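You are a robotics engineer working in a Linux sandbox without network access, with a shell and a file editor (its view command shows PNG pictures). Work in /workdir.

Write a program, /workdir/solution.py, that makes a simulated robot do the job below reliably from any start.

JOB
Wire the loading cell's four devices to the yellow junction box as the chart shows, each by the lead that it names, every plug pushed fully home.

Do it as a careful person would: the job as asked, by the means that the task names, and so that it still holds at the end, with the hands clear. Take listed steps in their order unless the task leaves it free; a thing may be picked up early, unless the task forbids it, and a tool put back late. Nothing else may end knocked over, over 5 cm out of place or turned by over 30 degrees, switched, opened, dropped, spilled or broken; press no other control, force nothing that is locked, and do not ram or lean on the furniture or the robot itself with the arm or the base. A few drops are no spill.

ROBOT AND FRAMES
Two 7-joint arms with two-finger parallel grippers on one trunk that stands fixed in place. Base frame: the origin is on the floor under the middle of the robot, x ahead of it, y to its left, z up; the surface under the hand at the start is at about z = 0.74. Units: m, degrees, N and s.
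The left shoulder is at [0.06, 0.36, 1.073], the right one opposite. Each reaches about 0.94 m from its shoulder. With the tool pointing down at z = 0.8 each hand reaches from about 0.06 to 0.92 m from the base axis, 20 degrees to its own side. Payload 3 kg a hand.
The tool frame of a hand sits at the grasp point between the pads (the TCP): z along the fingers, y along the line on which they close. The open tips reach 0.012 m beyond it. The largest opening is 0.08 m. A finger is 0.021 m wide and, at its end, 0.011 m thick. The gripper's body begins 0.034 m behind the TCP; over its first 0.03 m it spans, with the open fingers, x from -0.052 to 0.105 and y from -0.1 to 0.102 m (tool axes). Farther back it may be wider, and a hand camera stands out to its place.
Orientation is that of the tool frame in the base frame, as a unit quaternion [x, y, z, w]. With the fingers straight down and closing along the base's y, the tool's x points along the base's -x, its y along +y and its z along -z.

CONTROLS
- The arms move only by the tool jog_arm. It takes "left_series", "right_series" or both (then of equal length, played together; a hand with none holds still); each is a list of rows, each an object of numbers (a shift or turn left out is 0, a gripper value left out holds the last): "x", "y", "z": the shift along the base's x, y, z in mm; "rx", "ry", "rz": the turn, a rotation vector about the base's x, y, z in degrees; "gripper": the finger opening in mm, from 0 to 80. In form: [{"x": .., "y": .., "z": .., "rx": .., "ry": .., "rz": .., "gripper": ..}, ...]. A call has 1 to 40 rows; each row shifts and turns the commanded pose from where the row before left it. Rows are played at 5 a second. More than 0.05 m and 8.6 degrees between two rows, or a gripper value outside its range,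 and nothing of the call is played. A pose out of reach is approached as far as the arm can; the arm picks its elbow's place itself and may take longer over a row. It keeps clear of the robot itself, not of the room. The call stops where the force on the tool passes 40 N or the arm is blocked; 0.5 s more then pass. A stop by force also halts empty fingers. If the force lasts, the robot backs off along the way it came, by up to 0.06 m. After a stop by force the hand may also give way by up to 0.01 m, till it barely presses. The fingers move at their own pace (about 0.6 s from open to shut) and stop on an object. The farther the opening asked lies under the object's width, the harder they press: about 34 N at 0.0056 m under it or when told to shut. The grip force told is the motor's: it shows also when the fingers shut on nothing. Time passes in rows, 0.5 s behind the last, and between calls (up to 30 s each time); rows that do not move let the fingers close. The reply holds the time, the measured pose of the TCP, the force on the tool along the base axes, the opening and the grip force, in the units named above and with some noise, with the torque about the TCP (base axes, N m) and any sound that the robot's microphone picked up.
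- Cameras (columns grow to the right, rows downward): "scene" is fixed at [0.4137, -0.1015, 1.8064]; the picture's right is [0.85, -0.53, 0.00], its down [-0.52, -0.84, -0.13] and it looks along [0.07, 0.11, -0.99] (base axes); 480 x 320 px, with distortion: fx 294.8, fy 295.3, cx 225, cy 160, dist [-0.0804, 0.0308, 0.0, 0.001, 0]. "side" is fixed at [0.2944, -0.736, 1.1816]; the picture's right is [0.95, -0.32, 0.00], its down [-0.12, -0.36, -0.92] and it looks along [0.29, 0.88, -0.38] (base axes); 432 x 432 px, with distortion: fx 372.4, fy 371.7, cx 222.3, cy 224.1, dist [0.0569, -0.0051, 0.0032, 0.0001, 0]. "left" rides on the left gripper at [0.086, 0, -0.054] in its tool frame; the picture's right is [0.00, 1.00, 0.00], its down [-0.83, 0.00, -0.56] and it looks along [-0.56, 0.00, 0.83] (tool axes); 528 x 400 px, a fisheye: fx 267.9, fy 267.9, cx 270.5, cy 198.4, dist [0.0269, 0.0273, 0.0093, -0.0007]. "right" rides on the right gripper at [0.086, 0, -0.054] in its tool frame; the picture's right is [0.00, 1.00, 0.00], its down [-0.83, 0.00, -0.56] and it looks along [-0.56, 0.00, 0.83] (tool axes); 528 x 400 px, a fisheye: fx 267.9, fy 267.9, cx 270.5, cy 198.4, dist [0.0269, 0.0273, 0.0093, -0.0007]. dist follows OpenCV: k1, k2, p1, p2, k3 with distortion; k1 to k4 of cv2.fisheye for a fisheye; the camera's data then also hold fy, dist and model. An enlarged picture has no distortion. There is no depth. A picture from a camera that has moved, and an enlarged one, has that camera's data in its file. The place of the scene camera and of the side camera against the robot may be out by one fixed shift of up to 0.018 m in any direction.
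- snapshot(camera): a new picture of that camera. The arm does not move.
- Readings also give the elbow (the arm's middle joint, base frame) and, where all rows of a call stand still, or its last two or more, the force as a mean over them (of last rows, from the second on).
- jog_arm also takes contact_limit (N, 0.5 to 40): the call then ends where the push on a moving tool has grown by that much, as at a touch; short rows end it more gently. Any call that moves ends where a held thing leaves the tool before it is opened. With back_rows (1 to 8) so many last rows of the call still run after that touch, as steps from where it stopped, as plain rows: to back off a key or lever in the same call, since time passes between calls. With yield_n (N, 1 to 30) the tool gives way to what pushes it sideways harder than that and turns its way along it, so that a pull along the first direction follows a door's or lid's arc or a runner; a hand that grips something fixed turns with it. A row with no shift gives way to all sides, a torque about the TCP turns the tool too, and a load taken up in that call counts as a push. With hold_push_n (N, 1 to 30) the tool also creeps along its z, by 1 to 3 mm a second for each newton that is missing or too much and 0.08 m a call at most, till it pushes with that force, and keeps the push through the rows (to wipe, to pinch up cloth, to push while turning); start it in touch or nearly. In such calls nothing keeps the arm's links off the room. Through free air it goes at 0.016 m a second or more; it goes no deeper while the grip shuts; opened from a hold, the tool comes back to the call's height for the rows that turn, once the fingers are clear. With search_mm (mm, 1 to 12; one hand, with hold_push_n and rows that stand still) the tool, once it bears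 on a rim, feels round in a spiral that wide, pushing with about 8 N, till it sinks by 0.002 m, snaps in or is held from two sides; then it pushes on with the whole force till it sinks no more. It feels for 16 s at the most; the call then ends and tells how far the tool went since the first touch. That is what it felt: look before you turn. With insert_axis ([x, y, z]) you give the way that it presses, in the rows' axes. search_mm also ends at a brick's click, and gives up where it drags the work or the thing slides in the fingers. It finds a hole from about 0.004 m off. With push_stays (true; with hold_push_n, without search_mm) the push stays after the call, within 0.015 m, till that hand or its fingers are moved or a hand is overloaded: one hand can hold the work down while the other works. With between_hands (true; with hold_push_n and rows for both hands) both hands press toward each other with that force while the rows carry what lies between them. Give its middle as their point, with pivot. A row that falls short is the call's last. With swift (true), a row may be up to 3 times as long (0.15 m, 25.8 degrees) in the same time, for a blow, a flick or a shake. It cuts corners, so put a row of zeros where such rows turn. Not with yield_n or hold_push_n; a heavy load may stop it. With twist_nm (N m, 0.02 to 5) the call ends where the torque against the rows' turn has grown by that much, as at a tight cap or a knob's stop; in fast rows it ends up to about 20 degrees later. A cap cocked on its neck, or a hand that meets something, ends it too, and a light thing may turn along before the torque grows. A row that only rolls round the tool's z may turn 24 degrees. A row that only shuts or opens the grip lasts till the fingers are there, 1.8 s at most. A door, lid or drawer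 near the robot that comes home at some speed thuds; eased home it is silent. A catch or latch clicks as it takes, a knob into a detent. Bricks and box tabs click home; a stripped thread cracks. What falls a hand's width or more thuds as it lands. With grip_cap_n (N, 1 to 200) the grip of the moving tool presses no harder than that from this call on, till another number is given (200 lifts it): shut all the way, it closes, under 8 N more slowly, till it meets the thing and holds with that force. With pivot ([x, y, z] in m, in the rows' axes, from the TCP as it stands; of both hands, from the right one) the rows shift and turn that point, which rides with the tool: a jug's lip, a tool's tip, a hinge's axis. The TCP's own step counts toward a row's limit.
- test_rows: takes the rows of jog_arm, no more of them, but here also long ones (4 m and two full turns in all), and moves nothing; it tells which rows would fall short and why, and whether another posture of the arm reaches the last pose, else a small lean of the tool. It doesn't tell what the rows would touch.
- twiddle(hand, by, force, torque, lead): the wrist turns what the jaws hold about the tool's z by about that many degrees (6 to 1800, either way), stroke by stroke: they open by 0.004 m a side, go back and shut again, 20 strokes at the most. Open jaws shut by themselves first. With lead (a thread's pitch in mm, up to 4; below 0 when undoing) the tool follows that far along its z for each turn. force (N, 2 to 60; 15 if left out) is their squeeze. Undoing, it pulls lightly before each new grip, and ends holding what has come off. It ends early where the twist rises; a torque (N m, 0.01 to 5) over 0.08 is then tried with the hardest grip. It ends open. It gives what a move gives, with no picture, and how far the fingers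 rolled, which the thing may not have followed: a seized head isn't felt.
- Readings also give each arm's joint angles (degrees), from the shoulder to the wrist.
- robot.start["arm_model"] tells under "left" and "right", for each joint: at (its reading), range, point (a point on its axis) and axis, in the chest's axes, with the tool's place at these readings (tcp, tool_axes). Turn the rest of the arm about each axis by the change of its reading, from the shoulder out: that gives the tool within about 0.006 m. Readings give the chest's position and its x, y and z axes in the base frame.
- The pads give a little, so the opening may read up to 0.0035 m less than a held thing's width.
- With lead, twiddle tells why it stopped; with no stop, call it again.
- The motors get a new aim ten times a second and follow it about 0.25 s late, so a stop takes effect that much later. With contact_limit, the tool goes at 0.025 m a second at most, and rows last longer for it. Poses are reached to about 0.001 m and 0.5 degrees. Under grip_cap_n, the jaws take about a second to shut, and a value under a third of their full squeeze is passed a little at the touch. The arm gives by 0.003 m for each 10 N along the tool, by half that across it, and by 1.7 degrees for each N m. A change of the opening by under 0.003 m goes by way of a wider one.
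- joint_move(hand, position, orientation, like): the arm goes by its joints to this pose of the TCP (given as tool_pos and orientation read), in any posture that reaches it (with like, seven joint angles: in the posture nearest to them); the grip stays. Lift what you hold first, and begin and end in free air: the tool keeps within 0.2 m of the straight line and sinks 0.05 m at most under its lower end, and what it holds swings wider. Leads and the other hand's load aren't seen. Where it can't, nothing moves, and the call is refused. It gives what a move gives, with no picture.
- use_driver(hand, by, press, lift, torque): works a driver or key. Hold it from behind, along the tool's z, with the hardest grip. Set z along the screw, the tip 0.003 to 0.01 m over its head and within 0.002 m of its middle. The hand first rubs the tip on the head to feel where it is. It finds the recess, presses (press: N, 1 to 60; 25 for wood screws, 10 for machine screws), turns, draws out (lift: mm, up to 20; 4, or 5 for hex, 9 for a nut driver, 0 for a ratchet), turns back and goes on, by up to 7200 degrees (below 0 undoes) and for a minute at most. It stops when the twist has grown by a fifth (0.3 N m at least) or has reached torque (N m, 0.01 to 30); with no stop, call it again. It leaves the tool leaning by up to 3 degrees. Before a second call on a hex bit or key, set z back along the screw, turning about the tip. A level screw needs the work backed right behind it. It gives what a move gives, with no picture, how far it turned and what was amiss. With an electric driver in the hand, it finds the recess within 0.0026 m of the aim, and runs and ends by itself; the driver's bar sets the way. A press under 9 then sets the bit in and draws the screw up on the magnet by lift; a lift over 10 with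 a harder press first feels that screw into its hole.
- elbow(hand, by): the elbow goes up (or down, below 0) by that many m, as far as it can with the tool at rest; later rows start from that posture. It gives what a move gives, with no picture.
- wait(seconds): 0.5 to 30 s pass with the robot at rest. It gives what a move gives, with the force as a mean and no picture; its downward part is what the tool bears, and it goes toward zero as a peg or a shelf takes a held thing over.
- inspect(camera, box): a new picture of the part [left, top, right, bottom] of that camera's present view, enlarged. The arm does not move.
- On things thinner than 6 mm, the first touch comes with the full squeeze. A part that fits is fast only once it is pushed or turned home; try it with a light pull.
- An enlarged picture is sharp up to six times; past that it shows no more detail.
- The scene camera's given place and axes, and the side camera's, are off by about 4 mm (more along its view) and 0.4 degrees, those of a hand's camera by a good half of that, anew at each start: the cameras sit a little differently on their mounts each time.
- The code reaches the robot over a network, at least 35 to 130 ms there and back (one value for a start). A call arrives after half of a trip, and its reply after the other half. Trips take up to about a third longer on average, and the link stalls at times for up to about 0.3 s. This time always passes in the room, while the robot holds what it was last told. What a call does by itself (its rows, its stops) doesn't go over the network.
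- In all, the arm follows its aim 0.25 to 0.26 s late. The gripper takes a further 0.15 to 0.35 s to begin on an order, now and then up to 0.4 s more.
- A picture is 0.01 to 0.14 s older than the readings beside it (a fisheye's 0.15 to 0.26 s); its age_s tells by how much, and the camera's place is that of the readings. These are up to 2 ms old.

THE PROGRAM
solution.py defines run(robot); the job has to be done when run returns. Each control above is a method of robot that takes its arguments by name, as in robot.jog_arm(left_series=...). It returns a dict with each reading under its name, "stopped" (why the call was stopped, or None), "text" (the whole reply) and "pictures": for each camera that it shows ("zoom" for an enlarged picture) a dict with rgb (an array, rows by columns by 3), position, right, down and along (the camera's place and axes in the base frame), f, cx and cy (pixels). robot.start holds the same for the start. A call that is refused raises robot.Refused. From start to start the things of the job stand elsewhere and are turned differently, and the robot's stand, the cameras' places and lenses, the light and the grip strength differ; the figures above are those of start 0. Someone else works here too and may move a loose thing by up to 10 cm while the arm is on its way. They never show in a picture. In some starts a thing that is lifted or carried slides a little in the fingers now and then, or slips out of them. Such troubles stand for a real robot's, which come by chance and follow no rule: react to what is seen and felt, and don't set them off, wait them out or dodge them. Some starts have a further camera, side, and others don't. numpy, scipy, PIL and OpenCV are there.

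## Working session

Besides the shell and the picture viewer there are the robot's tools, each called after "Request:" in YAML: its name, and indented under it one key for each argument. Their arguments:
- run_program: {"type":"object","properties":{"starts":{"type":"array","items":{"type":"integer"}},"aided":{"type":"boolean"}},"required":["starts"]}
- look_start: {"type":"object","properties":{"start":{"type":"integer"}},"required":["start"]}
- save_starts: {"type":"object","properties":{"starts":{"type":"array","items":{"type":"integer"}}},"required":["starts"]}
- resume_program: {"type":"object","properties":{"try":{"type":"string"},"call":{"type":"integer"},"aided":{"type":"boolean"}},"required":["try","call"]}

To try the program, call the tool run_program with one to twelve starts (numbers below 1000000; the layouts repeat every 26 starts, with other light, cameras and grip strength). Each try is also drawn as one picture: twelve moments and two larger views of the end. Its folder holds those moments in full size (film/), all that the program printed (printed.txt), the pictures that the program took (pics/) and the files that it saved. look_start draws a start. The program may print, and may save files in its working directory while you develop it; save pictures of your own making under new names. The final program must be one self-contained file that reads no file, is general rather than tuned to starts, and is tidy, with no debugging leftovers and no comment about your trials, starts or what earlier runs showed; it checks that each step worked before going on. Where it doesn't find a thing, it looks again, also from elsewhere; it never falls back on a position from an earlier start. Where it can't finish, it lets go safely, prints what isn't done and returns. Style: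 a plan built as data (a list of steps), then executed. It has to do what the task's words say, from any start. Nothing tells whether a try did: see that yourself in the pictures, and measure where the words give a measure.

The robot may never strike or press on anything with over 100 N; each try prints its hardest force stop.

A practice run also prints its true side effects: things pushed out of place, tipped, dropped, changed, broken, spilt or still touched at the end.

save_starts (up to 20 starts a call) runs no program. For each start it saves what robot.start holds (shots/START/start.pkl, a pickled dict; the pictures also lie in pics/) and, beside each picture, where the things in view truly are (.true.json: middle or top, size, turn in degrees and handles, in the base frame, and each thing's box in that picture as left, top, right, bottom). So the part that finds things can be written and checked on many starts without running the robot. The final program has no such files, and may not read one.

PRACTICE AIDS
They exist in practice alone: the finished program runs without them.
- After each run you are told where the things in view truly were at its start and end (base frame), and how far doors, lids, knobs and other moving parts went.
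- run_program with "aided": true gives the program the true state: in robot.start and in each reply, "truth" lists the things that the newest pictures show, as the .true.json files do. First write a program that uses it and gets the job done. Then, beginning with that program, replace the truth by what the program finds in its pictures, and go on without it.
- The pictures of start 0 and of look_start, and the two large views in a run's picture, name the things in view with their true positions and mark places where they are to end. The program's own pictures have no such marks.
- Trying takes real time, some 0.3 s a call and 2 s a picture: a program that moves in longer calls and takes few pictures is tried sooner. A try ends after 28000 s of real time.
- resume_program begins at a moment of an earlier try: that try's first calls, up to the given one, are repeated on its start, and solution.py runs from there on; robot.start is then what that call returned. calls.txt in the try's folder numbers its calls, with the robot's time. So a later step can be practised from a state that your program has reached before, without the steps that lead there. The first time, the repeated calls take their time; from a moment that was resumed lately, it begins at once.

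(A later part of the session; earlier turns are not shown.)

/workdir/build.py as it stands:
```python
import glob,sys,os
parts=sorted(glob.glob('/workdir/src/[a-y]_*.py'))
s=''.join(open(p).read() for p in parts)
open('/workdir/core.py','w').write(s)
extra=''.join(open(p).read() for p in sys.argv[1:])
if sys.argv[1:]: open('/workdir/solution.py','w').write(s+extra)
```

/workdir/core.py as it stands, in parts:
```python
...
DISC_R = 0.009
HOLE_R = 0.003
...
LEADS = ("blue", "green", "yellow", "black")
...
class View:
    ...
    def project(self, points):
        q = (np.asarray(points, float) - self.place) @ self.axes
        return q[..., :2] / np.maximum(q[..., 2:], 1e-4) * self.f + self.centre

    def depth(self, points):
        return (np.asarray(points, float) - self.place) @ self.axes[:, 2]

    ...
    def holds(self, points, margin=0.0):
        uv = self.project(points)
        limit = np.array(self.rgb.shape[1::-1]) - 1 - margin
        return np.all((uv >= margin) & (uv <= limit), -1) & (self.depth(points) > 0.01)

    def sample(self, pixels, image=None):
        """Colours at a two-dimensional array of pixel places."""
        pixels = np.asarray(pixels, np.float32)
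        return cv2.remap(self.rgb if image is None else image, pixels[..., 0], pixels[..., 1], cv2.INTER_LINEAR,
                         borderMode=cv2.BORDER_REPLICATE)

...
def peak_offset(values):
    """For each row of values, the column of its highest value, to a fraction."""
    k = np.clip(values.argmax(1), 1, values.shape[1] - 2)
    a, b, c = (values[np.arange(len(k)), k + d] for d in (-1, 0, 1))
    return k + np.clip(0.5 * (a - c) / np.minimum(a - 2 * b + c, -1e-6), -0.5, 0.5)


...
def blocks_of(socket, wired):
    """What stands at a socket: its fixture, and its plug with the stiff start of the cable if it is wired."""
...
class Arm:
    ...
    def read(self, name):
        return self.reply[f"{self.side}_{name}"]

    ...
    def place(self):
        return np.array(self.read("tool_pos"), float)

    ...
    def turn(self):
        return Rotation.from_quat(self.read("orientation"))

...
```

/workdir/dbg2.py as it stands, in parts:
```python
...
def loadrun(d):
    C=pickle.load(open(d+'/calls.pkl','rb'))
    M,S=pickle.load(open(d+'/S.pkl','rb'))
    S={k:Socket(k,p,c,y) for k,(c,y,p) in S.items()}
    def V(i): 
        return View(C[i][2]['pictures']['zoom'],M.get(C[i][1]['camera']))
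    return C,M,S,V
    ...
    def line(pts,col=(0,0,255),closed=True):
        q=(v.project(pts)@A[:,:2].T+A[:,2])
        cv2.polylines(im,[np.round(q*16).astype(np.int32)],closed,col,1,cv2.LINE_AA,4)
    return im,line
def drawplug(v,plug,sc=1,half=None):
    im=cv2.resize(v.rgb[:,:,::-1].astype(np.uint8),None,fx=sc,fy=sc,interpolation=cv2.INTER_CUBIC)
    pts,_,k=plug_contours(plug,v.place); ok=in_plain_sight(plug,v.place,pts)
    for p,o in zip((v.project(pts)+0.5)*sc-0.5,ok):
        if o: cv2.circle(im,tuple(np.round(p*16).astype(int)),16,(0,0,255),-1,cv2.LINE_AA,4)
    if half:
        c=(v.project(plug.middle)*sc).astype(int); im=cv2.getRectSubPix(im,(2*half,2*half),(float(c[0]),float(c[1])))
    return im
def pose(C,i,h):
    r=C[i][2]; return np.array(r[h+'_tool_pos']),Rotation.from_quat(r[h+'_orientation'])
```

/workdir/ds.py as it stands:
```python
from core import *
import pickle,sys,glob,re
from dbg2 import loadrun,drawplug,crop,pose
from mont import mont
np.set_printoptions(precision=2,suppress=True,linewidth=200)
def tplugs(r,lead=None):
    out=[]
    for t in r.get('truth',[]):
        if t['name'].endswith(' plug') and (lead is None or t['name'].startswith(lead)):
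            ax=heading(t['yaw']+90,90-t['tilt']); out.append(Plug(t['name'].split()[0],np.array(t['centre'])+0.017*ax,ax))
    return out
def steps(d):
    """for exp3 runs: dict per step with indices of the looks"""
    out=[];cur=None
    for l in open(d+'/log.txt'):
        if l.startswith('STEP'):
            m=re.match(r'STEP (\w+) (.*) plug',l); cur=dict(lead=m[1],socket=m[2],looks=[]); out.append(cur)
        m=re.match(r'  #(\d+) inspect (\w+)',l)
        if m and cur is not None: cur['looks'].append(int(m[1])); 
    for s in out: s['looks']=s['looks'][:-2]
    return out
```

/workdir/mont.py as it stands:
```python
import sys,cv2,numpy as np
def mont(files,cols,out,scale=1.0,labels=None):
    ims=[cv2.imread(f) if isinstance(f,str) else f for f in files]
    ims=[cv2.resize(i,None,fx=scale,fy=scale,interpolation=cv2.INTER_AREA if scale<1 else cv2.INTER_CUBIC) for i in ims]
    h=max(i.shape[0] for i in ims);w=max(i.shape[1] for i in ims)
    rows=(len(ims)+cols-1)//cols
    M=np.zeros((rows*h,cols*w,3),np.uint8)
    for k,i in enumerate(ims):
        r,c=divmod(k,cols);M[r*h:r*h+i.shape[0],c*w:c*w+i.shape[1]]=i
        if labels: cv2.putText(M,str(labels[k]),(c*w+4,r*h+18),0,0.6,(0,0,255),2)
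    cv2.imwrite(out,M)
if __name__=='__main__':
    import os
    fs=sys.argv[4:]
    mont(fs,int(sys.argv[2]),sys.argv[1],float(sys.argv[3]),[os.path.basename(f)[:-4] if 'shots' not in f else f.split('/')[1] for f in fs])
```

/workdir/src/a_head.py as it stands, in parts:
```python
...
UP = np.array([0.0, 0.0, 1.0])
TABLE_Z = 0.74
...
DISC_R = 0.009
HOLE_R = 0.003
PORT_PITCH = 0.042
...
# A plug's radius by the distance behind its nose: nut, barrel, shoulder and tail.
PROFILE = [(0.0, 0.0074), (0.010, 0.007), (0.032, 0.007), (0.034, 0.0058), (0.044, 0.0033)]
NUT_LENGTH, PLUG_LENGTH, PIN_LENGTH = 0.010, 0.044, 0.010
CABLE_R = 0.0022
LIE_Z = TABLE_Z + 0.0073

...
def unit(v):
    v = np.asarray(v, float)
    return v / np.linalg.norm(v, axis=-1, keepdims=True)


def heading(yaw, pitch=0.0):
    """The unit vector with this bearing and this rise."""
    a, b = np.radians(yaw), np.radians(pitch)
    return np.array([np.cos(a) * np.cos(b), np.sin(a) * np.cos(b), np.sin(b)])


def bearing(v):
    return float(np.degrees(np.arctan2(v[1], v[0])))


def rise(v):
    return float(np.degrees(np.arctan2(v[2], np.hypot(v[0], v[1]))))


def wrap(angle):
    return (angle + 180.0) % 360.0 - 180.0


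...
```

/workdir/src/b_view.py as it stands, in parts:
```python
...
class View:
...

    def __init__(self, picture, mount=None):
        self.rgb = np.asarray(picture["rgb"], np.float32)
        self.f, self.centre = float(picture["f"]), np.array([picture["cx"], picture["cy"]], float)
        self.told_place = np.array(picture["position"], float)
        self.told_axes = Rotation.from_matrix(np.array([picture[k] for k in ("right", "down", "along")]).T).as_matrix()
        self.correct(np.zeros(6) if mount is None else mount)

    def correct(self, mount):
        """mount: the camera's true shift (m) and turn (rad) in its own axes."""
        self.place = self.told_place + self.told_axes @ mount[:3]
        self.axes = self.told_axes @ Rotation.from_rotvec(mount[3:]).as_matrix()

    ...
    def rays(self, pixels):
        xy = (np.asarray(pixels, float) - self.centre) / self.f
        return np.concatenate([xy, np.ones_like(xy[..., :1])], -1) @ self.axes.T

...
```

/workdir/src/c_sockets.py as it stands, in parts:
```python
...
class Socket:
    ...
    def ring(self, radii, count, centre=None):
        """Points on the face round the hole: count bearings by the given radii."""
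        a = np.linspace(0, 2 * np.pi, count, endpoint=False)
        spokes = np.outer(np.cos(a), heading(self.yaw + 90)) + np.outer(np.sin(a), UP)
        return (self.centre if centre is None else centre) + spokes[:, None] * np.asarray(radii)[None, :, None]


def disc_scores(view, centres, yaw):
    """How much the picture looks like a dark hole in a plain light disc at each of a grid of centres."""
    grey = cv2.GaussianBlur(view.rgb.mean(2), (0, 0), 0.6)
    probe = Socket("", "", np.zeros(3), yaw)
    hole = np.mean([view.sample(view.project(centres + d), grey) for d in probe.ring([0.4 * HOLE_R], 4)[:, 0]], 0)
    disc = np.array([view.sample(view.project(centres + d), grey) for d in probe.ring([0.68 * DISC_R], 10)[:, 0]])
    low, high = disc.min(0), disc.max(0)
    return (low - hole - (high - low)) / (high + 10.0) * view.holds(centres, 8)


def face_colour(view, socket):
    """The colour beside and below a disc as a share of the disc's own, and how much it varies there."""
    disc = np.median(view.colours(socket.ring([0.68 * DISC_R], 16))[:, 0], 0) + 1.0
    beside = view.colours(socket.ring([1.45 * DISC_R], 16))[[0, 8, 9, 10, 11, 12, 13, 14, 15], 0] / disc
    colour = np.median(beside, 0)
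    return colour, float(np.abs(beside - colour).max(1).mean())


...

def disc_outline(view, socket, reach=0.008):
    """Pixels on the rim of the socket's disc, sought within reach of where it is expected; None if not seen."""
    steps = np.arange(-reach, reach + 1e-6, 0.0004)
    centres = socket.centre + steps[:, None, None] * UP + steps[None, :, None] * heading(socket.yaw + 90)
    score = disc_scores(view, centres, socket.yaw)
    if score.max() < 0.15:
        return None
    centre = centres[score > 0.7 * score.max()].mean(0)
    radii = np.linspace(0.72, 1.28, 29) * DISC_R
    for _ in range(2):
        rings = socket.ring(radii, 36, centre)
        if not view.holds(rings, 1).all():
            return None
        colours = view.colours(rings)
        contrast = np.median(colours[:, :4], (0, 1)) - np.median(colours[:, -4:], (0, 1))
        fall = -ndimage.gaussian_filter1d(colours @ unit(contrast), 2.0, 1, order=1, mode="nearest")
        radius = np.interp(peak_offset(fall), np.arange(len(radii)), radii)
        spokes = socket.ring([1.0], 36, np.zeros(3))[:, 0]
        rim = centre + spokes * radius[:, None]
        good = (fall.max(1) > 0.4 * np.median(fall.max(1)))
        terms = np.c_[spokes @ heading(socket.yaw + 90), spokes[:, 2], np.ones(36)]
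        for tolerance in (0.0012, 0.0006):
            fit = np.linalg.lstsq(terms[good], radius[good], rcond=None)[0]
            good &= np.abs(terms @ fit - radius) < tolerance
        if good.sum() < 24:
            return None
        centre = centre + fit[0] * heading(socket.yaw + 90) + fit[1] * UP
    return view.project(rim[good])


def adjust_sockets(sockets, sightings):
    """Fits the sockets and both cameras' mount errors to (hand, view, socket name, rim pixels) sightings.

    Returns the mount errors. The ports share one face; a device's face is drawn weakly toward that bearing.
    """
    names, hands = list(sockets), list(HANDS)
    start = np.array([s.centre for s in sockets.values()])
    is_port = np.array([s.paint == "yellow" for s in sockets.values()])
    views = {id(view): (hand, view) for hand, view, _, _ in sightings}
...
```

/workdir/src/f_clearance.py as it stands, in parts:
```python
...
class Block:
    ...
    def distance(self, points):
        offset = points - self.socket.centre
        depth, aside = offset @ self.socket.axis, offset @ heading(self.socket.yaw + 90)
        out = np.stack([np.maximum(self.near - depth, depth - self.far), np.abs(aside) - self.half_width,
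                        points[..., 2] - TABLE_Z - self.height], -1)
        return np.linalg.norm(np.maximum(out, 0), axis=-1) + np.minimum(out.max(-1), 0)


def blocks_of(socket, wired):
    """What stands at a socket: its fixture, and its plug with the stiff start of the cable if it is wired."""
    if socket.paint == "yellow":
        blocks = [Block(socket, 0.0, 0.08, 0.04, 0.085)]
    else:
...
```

View /workdir/tmp/a.png

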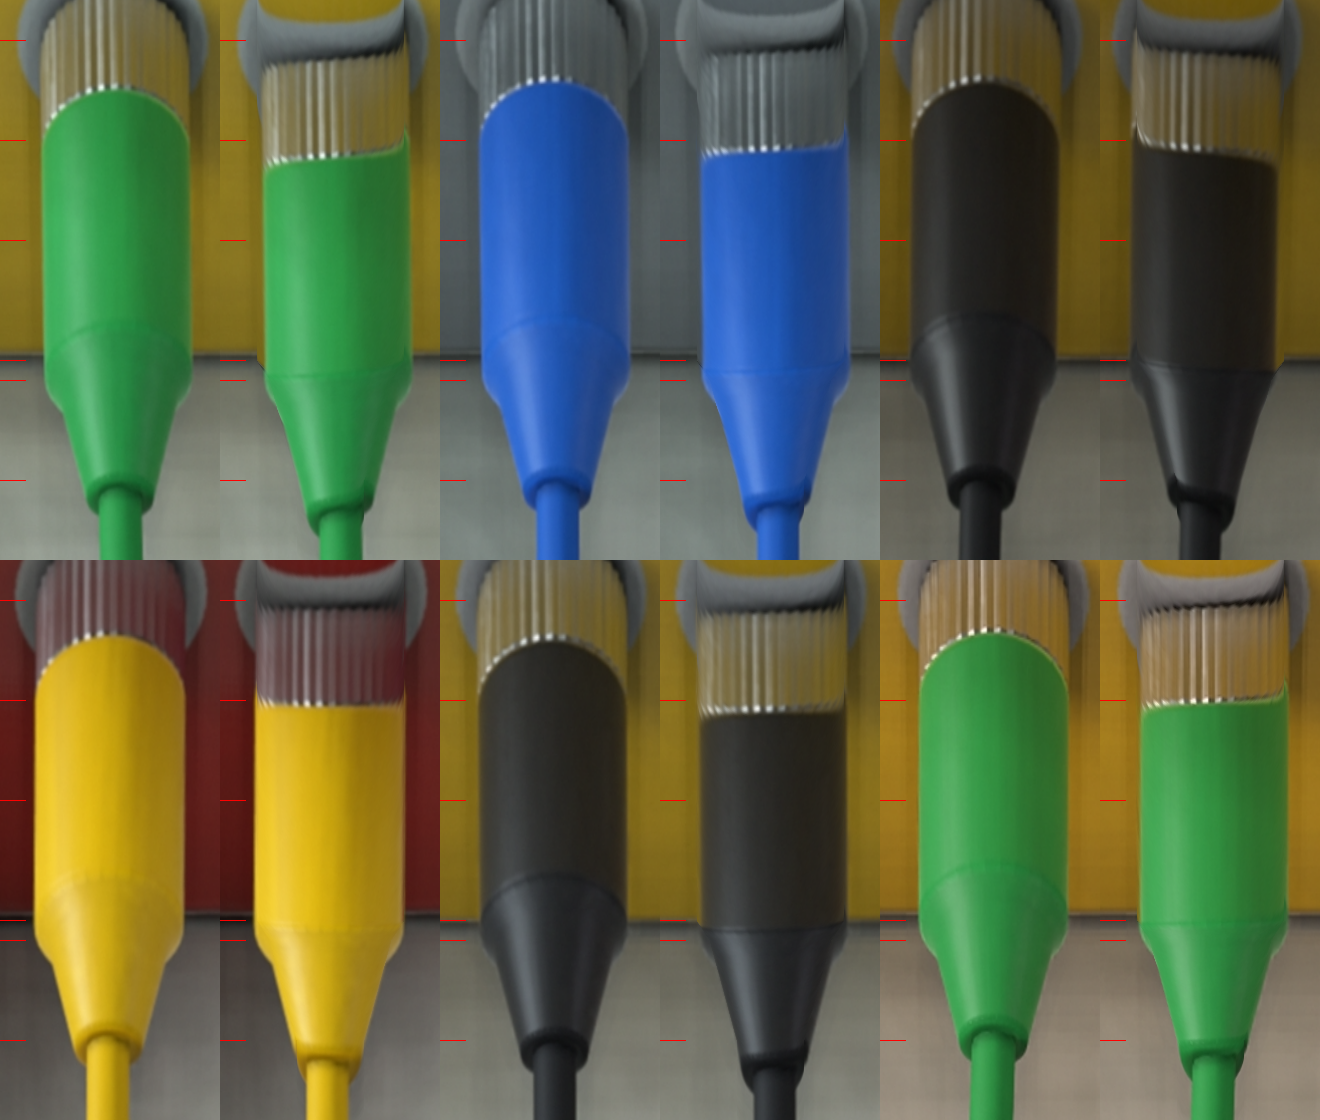

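```bash
cd /workdir && python3 - <<'EOF'
p='src/a_head.py'; s=open(p).read()
s=s.replace("[(0.0, 0.0074), (0.010, 0.007), (0.032, 0.007), (0.034, 0.0058), (0.044, 0.0033)]","[(0.0, 0.0075), (0.010, 0.0075), (0.032, 0.0075), (0.034, 0.0062), (0.044, 0.0034)]")
s=s.replace("LIE_Z = TABLE_Z + 0.0073","LIE_Z = TABLE_Z + 0.0075")
open(p,'w').write(s)
EOF
cat > src/d_plug.py <<'EOF'


# ---------------------------------------------------------------- plugs

@dataclass(eq=False)
class Plug:
    """A plug's pose: nose is the middle of the nut's front face, and axis points along the pin."""
    lead: str
    nose: np.ndarray
    axis: np.ndarray
    score: float = 0.0

    @property
    def yaw(self):
        return bearing(self.axis)

    @property
    def middle(self):
        return self.nose - 0.021 * self.axis

    @property
    def tail(self):
        return self.nose - PLUG_LENGTH * self.axis

    def moved(self, turn, shift):
        return Plug(self.lead, turn.apply(self.nose) + shift, turn.apply(self.axis), self.score)

    def nudged(self, x):
        """Shifted along, across and over its axis (m) and turned about its barrel in yaw and pitch."""
        side = heading(self.yaw + 90)
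        over = heading(self.yaw, rise(self.axis) + 90)
        axis = unit(self.axis + np.tan(np.radians(x[3])) * side + np.tan(np.radians(x[4])) * over)
        middle = self.middle + x[0] * self.axis + x[1] * side + x[2] * over
        return Plug(self.lead, middle + 0.021 * axis, axis, self.score)


def plug_contours(plug, eye, gripped):
    """Points on the plug's rims and flanks as seen from the eye, with each one's tangent.

    Their number does not depend on the pose, so the same points can be followed while the pose is fitted.
    Of a gripped plug, the parts that lie against the pads are left out.
    """
    back = -plug.axis
    behind = (eye - plug.nose) @ back
    toward = eye - plug.nose - behind * back
    distance, toward = np.linalg.norm(toward), unit(toward)
    aside = np.cross(back, toward)

    def spokes(angles):
        return np.outer(np.cos(angles), toward) + np.outer(np.sin(angles), aside)

    points, tangents = [], []
    shoulder = np.r_[-55:56:10, 125:236:10] if gripped else np.r_[-175:176:10]
    for (s, radius), degrees in ((PROFILE[0], np.r_[-54:55:6]), (PROFILE[1], np.r_[-54:55:6]),
                                 (PROFILE[2], shoulder), (PROFILE[4], np.r_[-120:121:20])):
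        points.append(plug.nose + s * back + radius * spokes(np.radians(degrees)))
        tangents.append(spokes(np.radians(degrees + 90)))
    for (s0, r0), (s1, r1) in () if gripped else (PROFILE[1:3], PROFILE[3:5]):
        slope = (r0 - r1) / (s1 - s0)
        limb = np.arccos(np.clip((r0 - (behind - s0) * slope) / distance, -1, 1))
        for spoke in spokes(np.array([limb, -limb])):
            a, b = plug.nose + s0 * back + r0 * spoke, plug.nose + s1 * back + r1 * spoke
            points.append(np.linspace(a, b, 12)[1:-1])
            tangents.append(np.tile(unit(b - a), (10, 1)))
    return np.vstack(points), np.vstack(tangents)


def in_plain_sight(plug, eye, points):
    """Which of the points on the plug are hidden neither by the plug nor by the start of its cable."""
    way = points[:, None] + unit(eye - points)[:, None] * np.linspace(0.002, 0.06, 20)[None, :, None]
    s = (plug.nose - way) @ plug.axis
    off = np.linalg.norm(way - plug.nose + s[..., None] * plug.axis, axis=2)
    radius = np.interp(s, *np.array(PROFILE + [(PLUG_LENGTH + 1e-4, 1.3 * CABLE_R)]).T, left=0)
    return np.all(off > radius - 0.00005, 1)


def fit_plug(view, guess, spread, starts, gripped=False):
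    """Fits the plug's outline to the picture's edges.

    spread: how far the guess may be off, in the order of Plug.nudged. starts: nudges to begin from.
    The score of the result is the share of the outline that lies on an edge.
    """
    blur = max(1.0, 0.00014 * view.f / view.depth(guess.middle))
    tones = cv2.GaussianBlur(np.log(view.rgb + 15.0), (0, 0), blur)
    slopes = [cv2.Sobel(tones, cv2.CV_32F, *d, scale=blur / 8) for d in ((1, 0), (0, 1))]
    spread = np.asarray(spread, float)

    def outline(x):
        plug = guess.nudged(x)
        points, tangents = plug_contours(plug, view.place, gripped)
        uv = view.project(points)
        along = unit(view.project(points + 1e-4 * tangents) - uv)
        return uv, along[:, ::-1] * [1, -1], in_plain_sight(plug, view.place, points) & view.holds(points, 3)

    def edges(uv, normals, offsets):
        """How sharp an edge that runs with the outline lies at each offset from each of its points."""
        pixels = uv[:, None] + normals[:, None] * offsets[None, :, None]
        gx, gy = (view.sample(pixels, slope) for slope in slopes)
        nx, ny = normals[:, 0, None, None], normals[:, 1, None, None]
        across, along = np.linalg.norm(gx * nx + gy * ny, axis=2), np.linalg.norm(gx * ny - gy * nx, axis=2)
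        return np.maximum(across - 0.5 * along, 0)

    def merit(x, slack):
        uv, normals, shown = outline(x)
        sharp = edges(uv, normals, np.linspace(-slack, slack, 5) * blur).max(1)
        return float((sharp / (sharp + 0.04))[shown].sum() / (0.7 * shown.sum() + 0.25 * len(shown)))

    def refine(x):
        for reach in (6, 4, 2.5, 2.5):
            uv, normals, shown = outline(x)
            offsets = np.linspace(-reach, reach, 29) * blur
            sharp = edges(uv, normals, offsets)
            found = np.interp(peak_offset(sharp * np.exp(-0.7 * (offsets / offsets[-1]) ** 2)), np.arange(29), offsets)
            trust = shown * sharp.max(1) / (sharp.max(1) + 0.04)
            nearby = [plug_contours(guess.nudged(x + 0.01 * d), view.place, gripped)[0] for d in np.diag(spread)]
            effect = 100 * ((view.project(nearby) - uv) * normals).sum(2).T
            step = np.zeros(5)
            for scale in (0.6 * reach, 0.4 * reach, 0.3 * reach):
                weight = trust / (1 + ((found - effect @ step) / (scale * blur)) ** 2) ** 2 / blur ** 2
                step = np.linalg.solve(effect.T @ (effect * weight[:, None]) + np.eye(5),
                                       effect.T @ (found * weight) - x / spread)
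            x = x + step * spread
        return x

    def doubt(x):
        return 0.004 * np.sum((x / spread) ** 2)

    ranked = sorted((np.asarray(x, float) for x in starts), key=lambda x: doubt(x) - merit(x, 3.0))
    best = max(map(refine, [np.zeros(5)] + ranked[:8]), key=lambda x: merit(x, 0.7) - doubt(x))
    plug = guess.nudged(best)
    plug.score = merit(best, 0.7)
    return plug


def grid(*values):
    return np.array(list(itertools.product(*values)), float)
EOF
python3 - <<'EOF'
p='/workdir/dbg2.py'; s=open(p).read()
s=s.replace("def drawplug(v,plug,sc=1,half=None):","def drawplug(v,plug,sc=1,half=None,gripped=False):").replace("pts,_,k=plug_contours(plug,v.place)","pts,_=plug_contours(plug,v.place,gripped)")
open(p,'w').write(s)
EOF
python3 build.py
cat > t5.py <<'EOF'
from ds import *
import time
ims=[];E=[]
J=int(sys.argv[1])
for d in sorted(glob.glob('runs/009_start*')):
    C,M,S,V=loadrun(d)
    for st in steps(d):
        if len(st['looks'])<5: continue
        i=st['looks'][J]; h=C[i][1]['camera']; v=V(i); p,t=pose(C,i-1,h); s=S[st['socket']]
        yaw=bearing(-t.apply([1,0,0])); lean=90+rise(t.apply([0,0,1])); back=0.027 if lean<18 else 0.0315
        Rz=Rotation.from_euler('z',-yaw,degrees=True)
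        rels=[];pit=[]
        for j in range(st['looks'][3]-1,st['looks'][3]+2) if J==3 else (i-1,):
            if C[j][0]!='jog_arm': continue
            pp=pose(C,j,h)[0]; q=min(tplugs(C[j][2],st['lead']),key=lambda q:np.linalg.norm(q.nose-pp)); rels.append(Rz.apply(q.nose-pp)); pit.append(rise(q.axis))
        rel=np.mean(rels,0)
        g=Plug(st['lead'],p+heading(yaw)*back-UP*0.009,heading(yaw))
        t0=time.time()
        f=fit_plug(v,g,[0.002,0.001,0.002,0.7,2.0],grid([0],[-0.001,0,0.001],np.arange(-0.006,0.0031,0.0007),[0],[-5,0,5]),True)
        e=(Rz.apply(f.nose-p)-rel)*1e3
        out='%s %s e=%s pitch %5.1f/%2.0f yaw %4.1f sc %.2f %.2fs'%(d[-1],st['lead'][:3],e,rise(f.axis),np.mean(pit),wrap(f.yaw-yaw),f.score,time.time()-t0)
        print(out); E.append(e)
        ims.append(drawplug(v,f,0.9,130,True))
print(np.mean(E,0),np.std(E,0))
mont(ims,7,'tmp/a.png')
EOF
python3 t5.py 3
```

```text
0 bla e=[-0.47  0.69 -0.57] pitch  -0.6/ 0 yaw -0.3 sc 0.80 0.21s
0 gre e=[-0.11  0.61 -1.13] pitch  -0.4/ 0 yaw -0.2 sc 0.80 0.26s
0 blu e=[-0.2   1.02 -1.53] pitch  -0.5/ 0 yaw -0.3 sc 0.74 0.27s
0 yel e=[ 0.05  0.45 -0.47] pitch  -0.1/ 0 yaw -0.2 sc 0.79 0.25s
0 blu e=[ 0.21  0.51 -0.93] pitch  -0.1/ 0 yaw -0.5 sc 0.77 0.25s
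0 yel e=[-0.88  0.46 -0.8 ] pitch  -0.3/ 0 yaw -0.2 sc 0.82 0.27s
2 bla e=[-1.96 -0.65  0.54] pitch  -0.3/ 0 yaw -0.1 sc 0.80 0.22s
2 gre e=[-1.08 -2.12 -0.4 ] pitch  -0.2/ 0 yaw  0.1 sc 0.76 0.21s
2 blu e=[-1.23 -1.72 -0.89] pitch  -0.5/ 0 yaw -0.1 sc 0.74 0.20s
2 bla e=[-1.48 -0.54  0.96] pitch  -0.6/ 0 yaw -0.3 sc 0.78 0.16s
2 gre e=[-1.63 -1.12  0.53] pitch   0.7/-1 yaw -0.1 sc 0.79 0.17s
3 bla e=[ 1.05 -1.28 -1.69] pitch  -0.9/ 1 yaw  0.2 sc 0.79 0.18s
3 gre e=[-0.24 -0.24  0.44] pitch  -0.2/ 0 yaw  0.2 sc 0.75 0.18s
3 blu e=[ 0.47 -0.91  0.49] pitch  -0.3/ 0 yaw  0.4 sc 0.74 0.18s
3 yel e=[ 0.44 -1.7  -1.22] pitch   0.2/ 0 yaw  0.1 sc 0.82 0.17s
3 yel e=[-0.21 -1.31 -1.49] pitch  -0.6/ 0 yaw  0.7 sc 0.78 0.19s
7 bla e=[-0.    0.06  0.38] pitch   1.7/-2 yaw -0.2 sc 0.79 0.24s
7 gre e=[-0.37  1.37  0.68] pitch   0.3/-1 yaw  0.1 sc 0.78 0.23s
7 blu e=[-0.52  0.89  0.39] pitch   0.5/-1 yaw  0.1 sc 0.73 0.25s
7 yel e=[-1.66  1.12  0.05] pitch   1.0/-1 yaw -2.0 sc 0.87 0.25s
[-0.49 -0.22 -0.33] [0.79 1.05 0.83]
```

View /workdir/tmp/a.png

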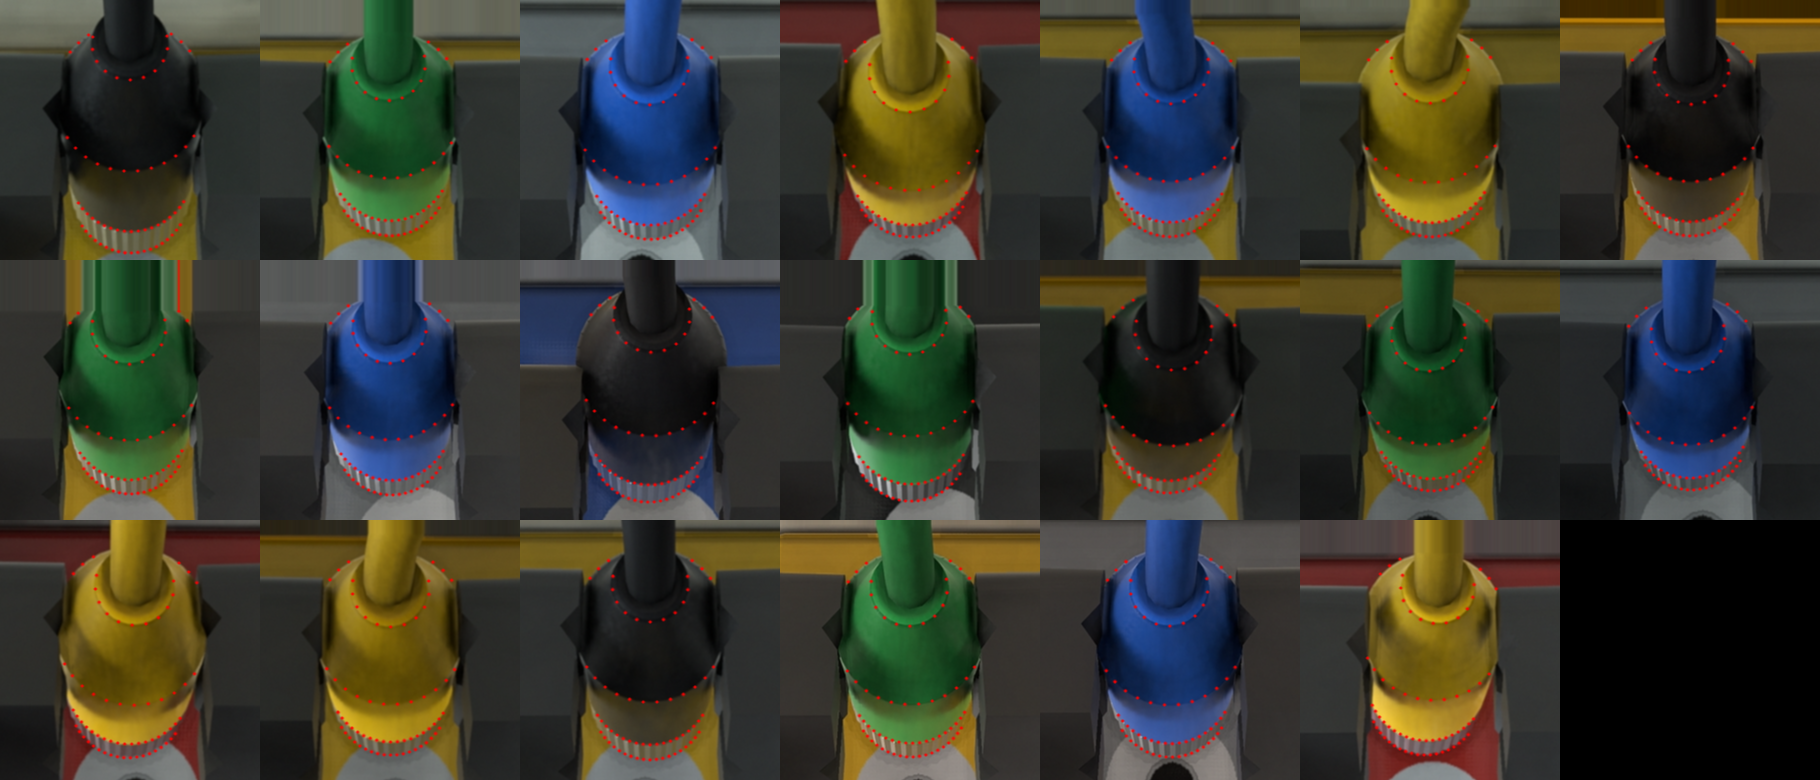

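```bash
cd /workdir && python3 - <<'EOF'
p='src/c_sockets.py'; s=open(p).read()
a=s.index("def disc_scores"); b=s.index("def face_colour")
s=s[:a]+'''def disc_scores(view, centres, yaw, rim=0.68 * DISC_R):
    """How much the picture looks like a dark hole in a plain light disc at each of a grid of centres."""
    grey = cv2.GaussianBlur(view.rgb.mean(2), (0, 0), 0.6)
    probe = Socket("", "", np.zeros(3), yaw)
    hole = np.mean([view.sample(view.project(centres + d), grey) for d in probe.ring([0.4 * HOLE_R], 4)[:, 0]], 0)
    disc = np.array([view.sample(view.project(centres + d), grey) for d in probe.ring([rim], 10)[:, 0]])
    low, high = disc.min(0), disc.max(0)
    return (low - hole - (high - low)) / (high + 10.0) * view.holds(centres, 8)


'''+s[b:]
a=s.index("def disc_outline"); b=s.index("def adjust_sockets")
s=s[:a]+'''def trace_rim(view, socket, radius):
    """The middle of the socket's disc or hole and points on its rim, sought near where the socket is expected.

    Both lie on the socket's face. None if it is not seen.
    """
    steps = np.arange(-0.008, 0.0081, 0.0004)
    centres = socket.centre + steps[:, None, None] * UP + steps[None, :, None] * heading(socket.yaw + 90)
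    score = disc_scores(view, centres, socket.yaw, min(0.68 * DISC_R, 1.5 * radius))
    if score.max() < 0.15:
        return None
    centre = centres[score > 0.7 * score.max()].mean(0)
    radii = radius + np.linspace(-1, 1, 29) * min(0.0025, 0.5 * radius)
    spokes = socket.ring([1.0], 36, np.zeros(3))[:, 0]
    for _ in range(2):
        rings = socket.ring(radii, 36, centre)
        if not view.holds(rings, 1).all():
            return None
        colours = view.colours(rings)
        contrast = np.median(colours[:, :4], (0, 1)) - np.median(colours[:, -4:], (0, 1))
        fall = -ndimage.gaussian_filter1d(colours @ unit(contrast), 2.0, 1, order=1, mode="nearest")
        reach = np.interp(peak_offset(fall), np.arange(len(radii)), radii)
        rim = centre + spokes * reach[:, None]
        good = fall.max(1) > 0.4 * np.median(fall.max(1))
        terms = np.c_[spokes @ heading(socket.yaw + 90), spokes[:, 2], np.ones(36)]
        for tolerance in (0.0012, 0.0006):
            fit = np.linalg.lstsq(terms[good], reach[good], rcond=None)[0]
            good &= np.abs(terms @ fit - reach) < tolerance
        if good.sum() < 24:
            return None
        centre = centre + fit[0] * heading(socket.yaw + 90) + fit[1] * UP
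    return centre, rim[good]


'''+s[b:]
open(p,'w').write(s)
EOF
python3 build.py
cat > t6.py <<'EOF'
from ds import *
import time
E=[]
for d in sorted(glob.glob('runs/009_start*')):
    C,M,S,V=loadrun(d); mid=(S['port 1'].centre+S['port 6'].centre)/2
    face=round((mid[0]-0.02)/0.05)*0.05+0.02; yc=round(mid[1]/0.05)*0.05
    for st in steps(d):
        if len(st['looks'])<5: continue
        i=st['looks'][3]; h=C[i][1]['camera']; v=V(i); p,t=pose(C,i-1,h); s=S[st['socket']]
        off=min([-.325,-.215,-.105,-.063,-.021,.021,.063,.105,.215,.325],key=lambda o:abs(o+yc-s.centre[1]))
        ts=np.array([face,yc+off,0.782])
        yaw=bearing(-t.apply([1,0,0])); lean=90+rise(t.apply([0,0,1])); back=0.027 if lean<18 else 0.0315
        rels=[]
        for j in (i-1,i+1):
            pp=pose(C,j,h)[0]; q=min(tplugs(C[j][2],st['lead']),key=lambda q:np.linalg.norm(q.nose-pp)); rels.append(q.nose-pp)
        tn=p+np.mean(rels,0)
        g=Plug(st['lead'],p+heading(yaw)*back-UP*0.009,heading(yaw))
        f=fit_plug(v,g,[0.002,0.0015,0.002,0.7,2.0],grid([0],[-0.0012,0,0.0012],np.arange(-0.006,0.0031,0.0007),[0],[-5,0,5]),True)
        r=trace_rim(v,s,HOLE_R)
        if r is None: print(d[-1],st['socket'],'no hole'); continue
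        e=((f.nose-r[0])-(tn-ts))*1e3; E.append(e)
        print(d[-1],st['lead'][:3],e,'hole-survey',(r[0]-s.centre)*1e3,'survey-true',(s.centre-ts)*1e3,'r=%.2f'%(1e3*np.linalg.norm(r[1]-r[0],axis=1).mean()),len(r[1]))
print(np.mean(E,0),np.std(E,0))
EOF
python3 t6.py
```

```text
0 bla [-0.48  0.23  0.05] hole-survey [0.   0.01 0.39] survey-true [ 0.04  0.46 -1.01] r=3.25 36
0 gre [ 0.54 -0.06  0.42] hole-survey [ 0.    0.2  -0.57] survey-true [-0.67  0.47 -0.98] r=3.22 36
0 blu [ 0.72  0.41 -0.05] hole-survey [ 0.   -0.17 -0.3 ] survey-true [-0.96  0.79 -1.17] r=3.21 36
0 yel [-0.45 -0.06 -0.06] hole-survey [ 0.   -0.12  0.16] survey-true [ 0.52  0.62 -0.58] r=3.26 36
0 blu [ 0.19 -0.05  0.34] hole-survey [ 0.    0.28 -0.31] survey-true [-0.14  0.34 -0.95] r=3.23 36
0 yel [-0.34 -0.21 -0.29] hole-survey [0.   0.16 0.35] survey-true [-0.38  0.53 -0.89] r=3.25 36
2 bla [-1.97 -0.26 -0.14] hole-survey [0.   0.71 1.16] survey-true [ 0.01 -1.1  -0.49] r=3.30 36
2 gre [-0.56 -0.07 -0.08] hole-survey [-0.   -0.21  0.34] survey-true [-0.53 -1.83 -0.67] r=3.27 36
2 blu [-0.12 -0.05 -0.21] hole-survey [-0.    0.2  -0.12] survey-true [-1.11 -1.87 -0.55] r=3.25 36
2 bla [-2.79 -0.05  0.26] hole-survey [ 0.01 -1.65  0.66] survey-true [0.72 1.17 0.12] r=3.31 36
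2 gre [-0.08  0.5   1.07] hole-survey [0.   0.19 0.06] survey-true [-1.57 -1.79 -0.6 ] r=3.25 36
3 bla [-0.48  0.26 -0.17] hole-survey [ 0.   -0.5  -0.76] survey-true [ 0.27 -1.06 -0.58] r=3.23 36
3 gre [-1.3   0.39  0.39] hole-survey [-0.    0.27  0.17] survey-true [ 0.9  -0.95 -0.11] r=3.26 36
3 blu [-0.62 -0.03  0.45] hole-survey [-0.    0.06 -0.46] survey-true [ 1.1  -0.93  0.5 ] r=3.26 36
3 yel [ 0.46 -0.28  0.37] hole-survey [-0.    0.28 -0.51] survey-true [ 0.02 -1.7  -1.08] r=3.23 36
3 yel [-0.33  0.13 -0.22] hole-survey [ 0.   -0.5  -1.02] survey-true [ 0.55 -0.92 -0.31] r=3.24 36
7 bla [-0.04 -0.57  0.88] hole-survey [-0.   -0.1  -0.07] survey-true [ 0.03  0.74 -0.43] r=3.25 36
7 gre [-0.18  0.29  0.63] hole-survey [ 0.    0.57 -0.04] survey-true [-0.19  0.52  0.08] r=3.27 36
7 blu [-0.73 -0.11  0.45] hole-survey [-0.    0.6   0.11] survey-true [ 0.2   0.4  -0.17] r=3.28 36
7 yel [-1.48  0.6   0.78] hole-survey [-0.    0.02 -0.56] survey-true [-0.17  0.51 -0.17] r=3.24 36
[-0.5   0.05  0.24] [0.83 0.29 0.39]
```

```bash
cd /workdir && sed -i 's/^HOLE_R = 0.003$/HOLE_R = 0.00325/' src/a_head.py && mv src/f_clearance.py src/e_clearance.py && rm src/e_leads.py && python3 - <<'EOF'
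p='src/e_clearance.py'; s=open(p).read()
s=s.replace('''        return np.linalg.norm(np.maximum(out, 0), axis=-1) + np.minimum(out.max(-1), 0)
''','''        return np.linalg.norm(np.maximum(out, 0), axis=-1) + np.minimum(out.max(-1), 0)

    def corners(self):
        axes = np.array([self.socket.axis, heading(self.socket.yaw + 90), UP])
        foot = np.r_[self.socket.centre[:2], TABLE_Z]
        return foot + grid((self.near, self.far), (-self.half_width, self.half_width), (0, self.height)) @ axes
''')
open(p,'w').write(s)
EOF
cat > src/f_leads.py <<'EOF'


# ---------------------------------------------------------------- leads on the table

def hidden_by(view, blocks):
    """The pixels in which the blocks or the camera's own open fingers may stand."""
    rows, columns = np.indices(view.rgb.shape[:2])
    sight = view.rays(np.dstack([columns, rows])) @ view.lens_axes
    aside, down = np.abs(sight[..., 0]) / sight[..., 2], sight[..., 1] / sight[..., 2]
    hidden = (((down > 0.27) & (aside > 0.28)) | (down > 0.55)).astype(np.uint8)
    for block in blocks:
        corners = block.corners()
        if view.depth(corners).min() > 0.01:
            cv2.fillConvexPoly(hidden, cv2.convexHull(view.project(corners).round().astype(np.int32)), 1)
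    return cv2.dilate(hidden, np.ones((5, 5), np.uint8))


def disk(radius):
    return cv2.getStructuringElement(cv2.MORPH_ELLIPSE, (2 * int(round(radius)) + 1,) * 2)


class TableMap:
    """A stretch of the table seen from straight above, with the colour of the lead that covers each cell."""

    def __init__(self, view, low, high, cell, blocks):
        self.view, self.low, self.cell = view, np.array(low[:2], float), cell
        xs, ys = (np.arange(low[k], high[k], cell) for k in (0, 1))
        points = np.stack(np.broadcast_arrays(xs[:, None], ys[None, :], LIE_Z), -1)
        pixels = view.project(points)
        self.seen = view.holds(points, 1) & (view.sample(pixels, hidden_by(view, blocks)) == 0)
        self.bare, self.shade = self.against_table(view.sample(pixels) + 1.0)
        red, green, blue = np.moveaxis(self.shade / (self.shade.sum(2, keepdims=True) + 0.15), 2, 0)
        found = {"blue": (blue - red > 0.17) & (blue - green > 0.05),
                 "green": green - np.maximum(red, blue) > 0.09,
                 "yellow": (green - blue > 0.17) & (red - blue > 0.2) & (red < 1.45 * green)}
        coloured = cv2.dilate(np.any(list(found.values()), 0).astype(np.uint8), disk(0.001 / cell)) > 0
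        found["black"] = (self.shade.max(2) < 0.45) & ~coloured
        self.leads = {name: cv2.morphologyEx((mask & self.seen).astype(np.uint8), cv2.MORPH_CLOSE, disk(0.0016 / cell))
                      for name, mask in found.items()}

    def against_table(self, rgb):
        """Which cells show the bare table, and every cell's colour as a share of the bare table's there."""
        if self.seen.sum() < 100:
            return self.seen, np.ones_like(rgb)
        hue = rgb / rgb.sum(2, keepdims=True)
        level = np.median(rgb[self.seen])
        cast = np.median(hue[self.seen & (rgb.mean(2) > 0.5 * level)], 0)
        bare = self.seen & (np.abs(hue - cast).max(2) < 0.04) & (rgb.mean(2) > 0.4 * level)
        balanced = rgb / (3 * cast)
        grey = balanced.mean(2)
        for _ in range(2):
            weight = bare.astype(np.float32)
            total, count = (cv2.GaussianBlur(a, (0, 0), 0.012 / self.cell) for a in (grey * weight, weight))
            light = (total + 0.001 * level) / (count + 0.001)
            bare &= grey > 0.7 * light
        return bare, balanced / light[..., None]

    def extent(self, inside):
        """The lowest and the highest corner of the table's top, as far as it runs on from a point on it."""
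        low, high = np.full(2, -np.inf), np.full(2, np.inf)
        for k in (0, 1):
            seen, bare = self.seen.sum(1 - k), self.bare.sum(1 - k)
            off = self.low[k] + self.cell * np.nonzero((seen > 40) & (bare < 0.3 * seen))[0]
            low[k], high[k] = off[off < inside[k]].max(initial=-np.inf), off[off > inside[k]].min(initial=np.inf)
        return low, high

    def at(self, layer, points):
        """A layer's values under the points; 0 outside the map."""
        index = (np.asarray(points)[..., :2] - self.low) / self.cell
        return ndimage.map_coordinates(layer, np.moveaxis(index, -1, 0), output=np.float32, order=1)

    def places(self, mask):
        return self.low + np.argwhere(mask) * self.cell

    def plugs(self, lead):
        """The plugs of this colour that lie on the table, the clearest first."""
        mask = self.leads[lead]
        covered = np.any([other for name, other in self.leads.items() if name != lead], 0) | ~self.seen
        likely = np.where(mask > 0, 1.0, 0.4 * covered).astype(np.float32)
        bulky = ndimage.uniform_filter(mask.astype(np.float32), int(0.011 / self.cell) | 1) > 0.68
        labels, count = ndimage.label(bulky)
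        along, across = np.meshgrid(np.arange(-0.056, 0.0101, 0.002), np.arange(-0.012, 0.0121, 0.0015))
        radius = np.interp(-along, *np.array(PROFILE[1:] + [(PLUG_LENGTH + 1e-4, CABLE_R)]).T)
        inside = (np.abs(across) < radius - 0.0005) & (along < -NUT_LENGTH)
        outside = (np.abs(across) > radius + 0.0015) | (along > -NUT_LENGTH + 0.002)
        nut = (np.abs(across) < 0.006) & (along > -NUT_LENGTH + 0.002) & (along < 0.004)
        weight = inside / inside.sum() - 0.7 * outside / outside.sum() - 0.3 * nut / nut.sum()

        def best_at(spot, yaws, shifts):
            c, s = (f(np.radians(yaws))[:, None, None, None] for f in (np.cos, np.sin))
            u, v = along + 0.022 + shifts[:, 0, None, None], across + shifts[:, 1, None, None]
            score = (self.at(likely, spot + np.stack([u * c - v * s, u * s + v * c], -1)) * weight).sum((2, 3))
            i, j = np.unravel_index(score.argmax(), score.shape)
            nose = np.r_[spot, LIE_Z] + heading(yaws[i]) * (0.022 + shifts[j, 0]) + heading(yaws[i] + 90) * shifts[j, 1]
            return Plug(lead, nose, heading(yaws[i]), float(score[i, j]))

        found = []
        for label in range(1, count + 1):
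            cells = self.places(labels == label)
            for spot in spread_out(cells[np.argsort(np.linalg.norm(cells - cells.mean(0), axis=1))], 0.014)[:4]:
                rough = best_at(spot, np.arange(0.0, 360, 12), grid(np.arange(-0.009, 0.01, 0.003), (-0.003, 0, 0.003)))
                if rough.score > 0.35:
                    found.append(best_at(rough.nose[:2] - 0.022 * rough.axis[:2], rough.yaw + np.arange(-9.0, 10, 3),
                                         grid(np.arange(-0.003, 0.0031, 0.001), np.arange(-0.002, 0.0021, 0.0007))))
        return distinct([plug for plug in found if plug.score > 0.5])


def spread_out(points, gap):
    """The points, without those that lie within the gap of an earlier one."""
    kept = []
    while len(points):
        kept.append(points[0])
        points = points[np.linalg.norm(points - points[0], axis=1) > gap]
    return kept


def distinct(plugs):
    """The plugs, the clearest first, without second sightings of the same one."""
    kept = []
    for plug in sorted(plugs, key=lambda plug: -plug.score):
        offsets = [(plug.middle - other.middle, other.axis) for other in kept]
        if all(abs(d @ axis) > 0.03 or np.linalg.norm(d - (d @ axis) * axis) > 0.011 for d, axis in offsets):
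            kept.append(plug)
    return kept
EOF
python3 - <<'EOF'
p='/workdir/src/b_view.py'; s=open(p).read()
s=s.replace("def __init__(self, picture, mount=None):\n","def __init__(self, picture, mount=None, lens_axes=None):\n")
s=s.replace("        self.correct(np.zeros(6)","        self.lens_axes = self.told_axes if lens_axes is None else lens_axes\n        self.correct(np.zeros(6)")
open(p,'w').write(s)
EOF
python3 build.py; python3 - <<'EOF'
import sys; sys.path.insert(0,'/workdir')
from ds import *
C,M,S,V=loadrun('/workdir/runs/009_start0')
for i in (21,22,25,28,33):
    if C[i][0]=='inspect':
        z=C[i][2]['pictures']['zoom']; print(i,C[i][1],z['rgb'].shape,z['f'],z['cx'],z['cy'],np.round(z['along'],3))
EOF
```

```text
21 {'camera': 'left', 'box': [106, 4, 433, 340]} (528, 528, 3) 320.8 265.8 315.9 [ 0.33  0.01 -0.94]
22 {'camera': 'right', 'box': [106, 4, 434, 342]} (528, 528, 3) 319.5 264.8 313.9 [ 0.33 -0.   -0.94]
33 {'camera': 'left', 'box': [211, 261, 329, 372]} (528, 528, 3) 1023.7 266.2 -243.4 [ 0.76 -0.   -0.65]
```

```bash
cd /workdir && python3 - <<'EOF'
p='/workdir/src/b_view.py'; s=open(p).read()
s=s.replace("def __init__(self, picture, mount=None, lens_axes=None):\n","def __init__(self, picture, mount=None):\n")
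s=s.replace("        self.lens_axes = self.told_axes if lens_axes is None else lens_axes\n","")
open(p,'w').write(s)
p='/workdir/src/f_leads.py'; s=open(p).read()
s=s.replace('''    sight = view.rays(np.dstack([columns, rows])) @ view.lens_axes
    aside, down = np.abs(sight[..., 0]) / sight[..., 2], sight[..., 1] / sight[..., 2]
''','''    aside, down = np.abs(columns - view.centre[0]) / view.f, (rows - view.centre[1]) / view.f
''')
open(p,'w').write(s)
EOF
python3 build.py
cat > t7.py <<'EOF'
from ds import *
import time
COL=dict(blue=(255,80,0),green=(0,200,0),yellow=(0,220,255),black=(0,0,0))
def draw(m,plugs=(),sc=1):
    im=np.clip(m.shade[:,:,::-1]*200,0,255).astype(np.uint8); im[~m.seen]//=3
    b=np.full_like(im,255); b[~m.seen]=128; b[m.seen&~m.bare]=(220,200,220)
    for k,c in COL.items(): b[m.leads[k]>0]=c
    out=[]
    for i in (im,b):
        i=np.ascontiguousarray(i)
        for p in plugs:
            q=[((x[:2]-m.low)/m.cell)[::-1].round().astype(int) for x in(p.nose,p.nose+0.02*p.axis)]
            cv2.line(i,tuple(q[0]),tuple(q[1]),(0,0,255),2)
        out.append(i[::-1,::-1])
    return np.vstack(out)
if __name__=='__main__':
  ims=[];E=[];lab=[];n=0;tt=0
  for d in sorted(glob.glob('runs/009_start*')+glob.glob('runs/010_start*')):
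    C,M,S,V=loadrun(d); mid=(S['port 1'].centre+S['port 6'].centre)/2; ext=None
    for i in range(11,len(C)-1):
        if not(C[i][0]=='inspect' and C[i+1][0]=='inspect' and C[i][1]['camera']!=C[i+1][1]['camera']): continue
        for j in(i,i+1):
            v=V(j); T=tplugs(C[j][2])
            B=[b for s in S.values() for b in blocks_of(s,any(np.linalg.norm(t.nose-s.centre)<0.01 for t in T))]
            t0=time.time()
            if ext is None:
                m=TableMap(v,(mid[0]-0.45,v.place[1]-0.36),(mid[0]+0.05,v.place[1]+0.36),0.002,B); ext=m.extent(mid-[0.15,0,0]); print(d,ext[0]-mid[:2],ext[1]-mid[:2])
            m=TableMap(v,(ext[0][0]+0.003,v.place[1]-0.36),(mid[0]+0.06,v.place[1]+0.36),0.00125,B)
            P=[p for l in LEADS for p in m.plugs(l)]; tt+=time.time()-t0; n+=1
            bad=[]
            for p in P:
                t=min([t for t in T if t.lead==p.lead] or T,key=lambda t:np.linalg.norm(p.nose-t.nose))
                e=np.linalg.norm(p.nose-t.nose)*1e3
                if e>7 or t.lead!=p.lead or abs(wrap(p.yaw-t.yaw))>12: bad.append('FALSE %s %.2f e=%.0f/%.0f'%(p.lead,p.score,e,wrap(p.yaw-t.yaw)))
                else: E.append(((p.nose-t.nose)@t.axis*1e3,(p.nose-t.nose)@heading(t.yaw+90)*1e3,wrap(p.yaw-t.yaw),p.score))
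            for t in T:
                if t.nose[2]<0.765 and m.at(m.seen,[t.nose,t.tail]).min()>0.5 and not any(p.lead==t.lead and np.linalg.norm(p.nose-t.nose)<0.007 for p in P): bad.append('MISS %s %s'%(t.lead,(t.nose-mid)*1e3))
            if bad: print('  ',j,bad); ims.append(draw(m,P)); lab.append('%s %d'%(d[5:],j))
  print(n,tt/n,len(E),np.mean(E,0),np.std(E,0),np.min(E,0))
  if ims: mont(ims[:6],3,'tmp/a.png',1.0,lab)
EOF
python3 t7.py
```

```text
runs/009_start0 [-0.32 -0.06] [inf inf]
   82 ['FALSE blue 0.60 e=7/-3']
runs/009_start2 [-0.32  -inf] [inf inf]
   22 ['MISS black [-97.84  37.64 -34.42]']
   107 ['FALSE blue 0.66 e=57/-165']
   129 ['FALSE blue 0.65 e=58/-165']
   132 ['FALSE blue 0.63 e=58/-162']
   135 ['FALSE blue 0.65 e=58/-162']
runs/009_start3 [-0.32  -inf] [inf inf]
   41 ['FALSE green 0.69 e=52/177', 'FALSE green 0.53 e=10/9']
runs/009_start7 [-0.32  -inf] [ inf 0.02]
   21 ['FALSE black 0.73 e=7/4', 'MISS black [-79.04 175.73 -34.86]']
   82 ['FALSE green 0.52 e=61/159']
   102 ['FALSE green 0.51 e=62/159']
   105 ['FALSE green 0.51 e=61/156']
runs/010_start0 [-0.32 -0.06] [inf inf]
   43 ['FALSE green 0.75 e=7/-3']
   64 ['FALSE green 0.68 e=8/-6']
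runs/010_start2 [-0.32  -inf] [inf inf]
   22 ['FALSE black 0.57 e=9/11', 'MISS black [-97.59  37.38 -34.19]']
   39 ['FALSE black 0.56 e=8/11', 'MISS black [-97.59  37.38 -34.19]']
   56 ['FALSE black 0.56 e=8/11', 'MISS black [-97.59  37.38 -34.19]']
   72 ['FALSE green 0.63 e=8/10']
   73 ['MISS black [-96.62 -46.73 -34.19]']
runs/010_start3 [-0.32  -inf] [inf inf]
runs/010_start7 [-0.32  -inf] [ inf 0.02]
   43 ['FALSE black 0.63 e=11/9', 'MISS black [-35.16  18.52 -35.21]']
   64 ['FALSE black 0.56 e=12/12', 'MISS black [-35.16  18.52 -35.21]']
104 0.4348329511972574 302 [ 1.74 -0.45 -0.18  0.9 ] [1.73 2.05 2.04 0.12] [-5.74 -6.69 -6.    0.52]
```

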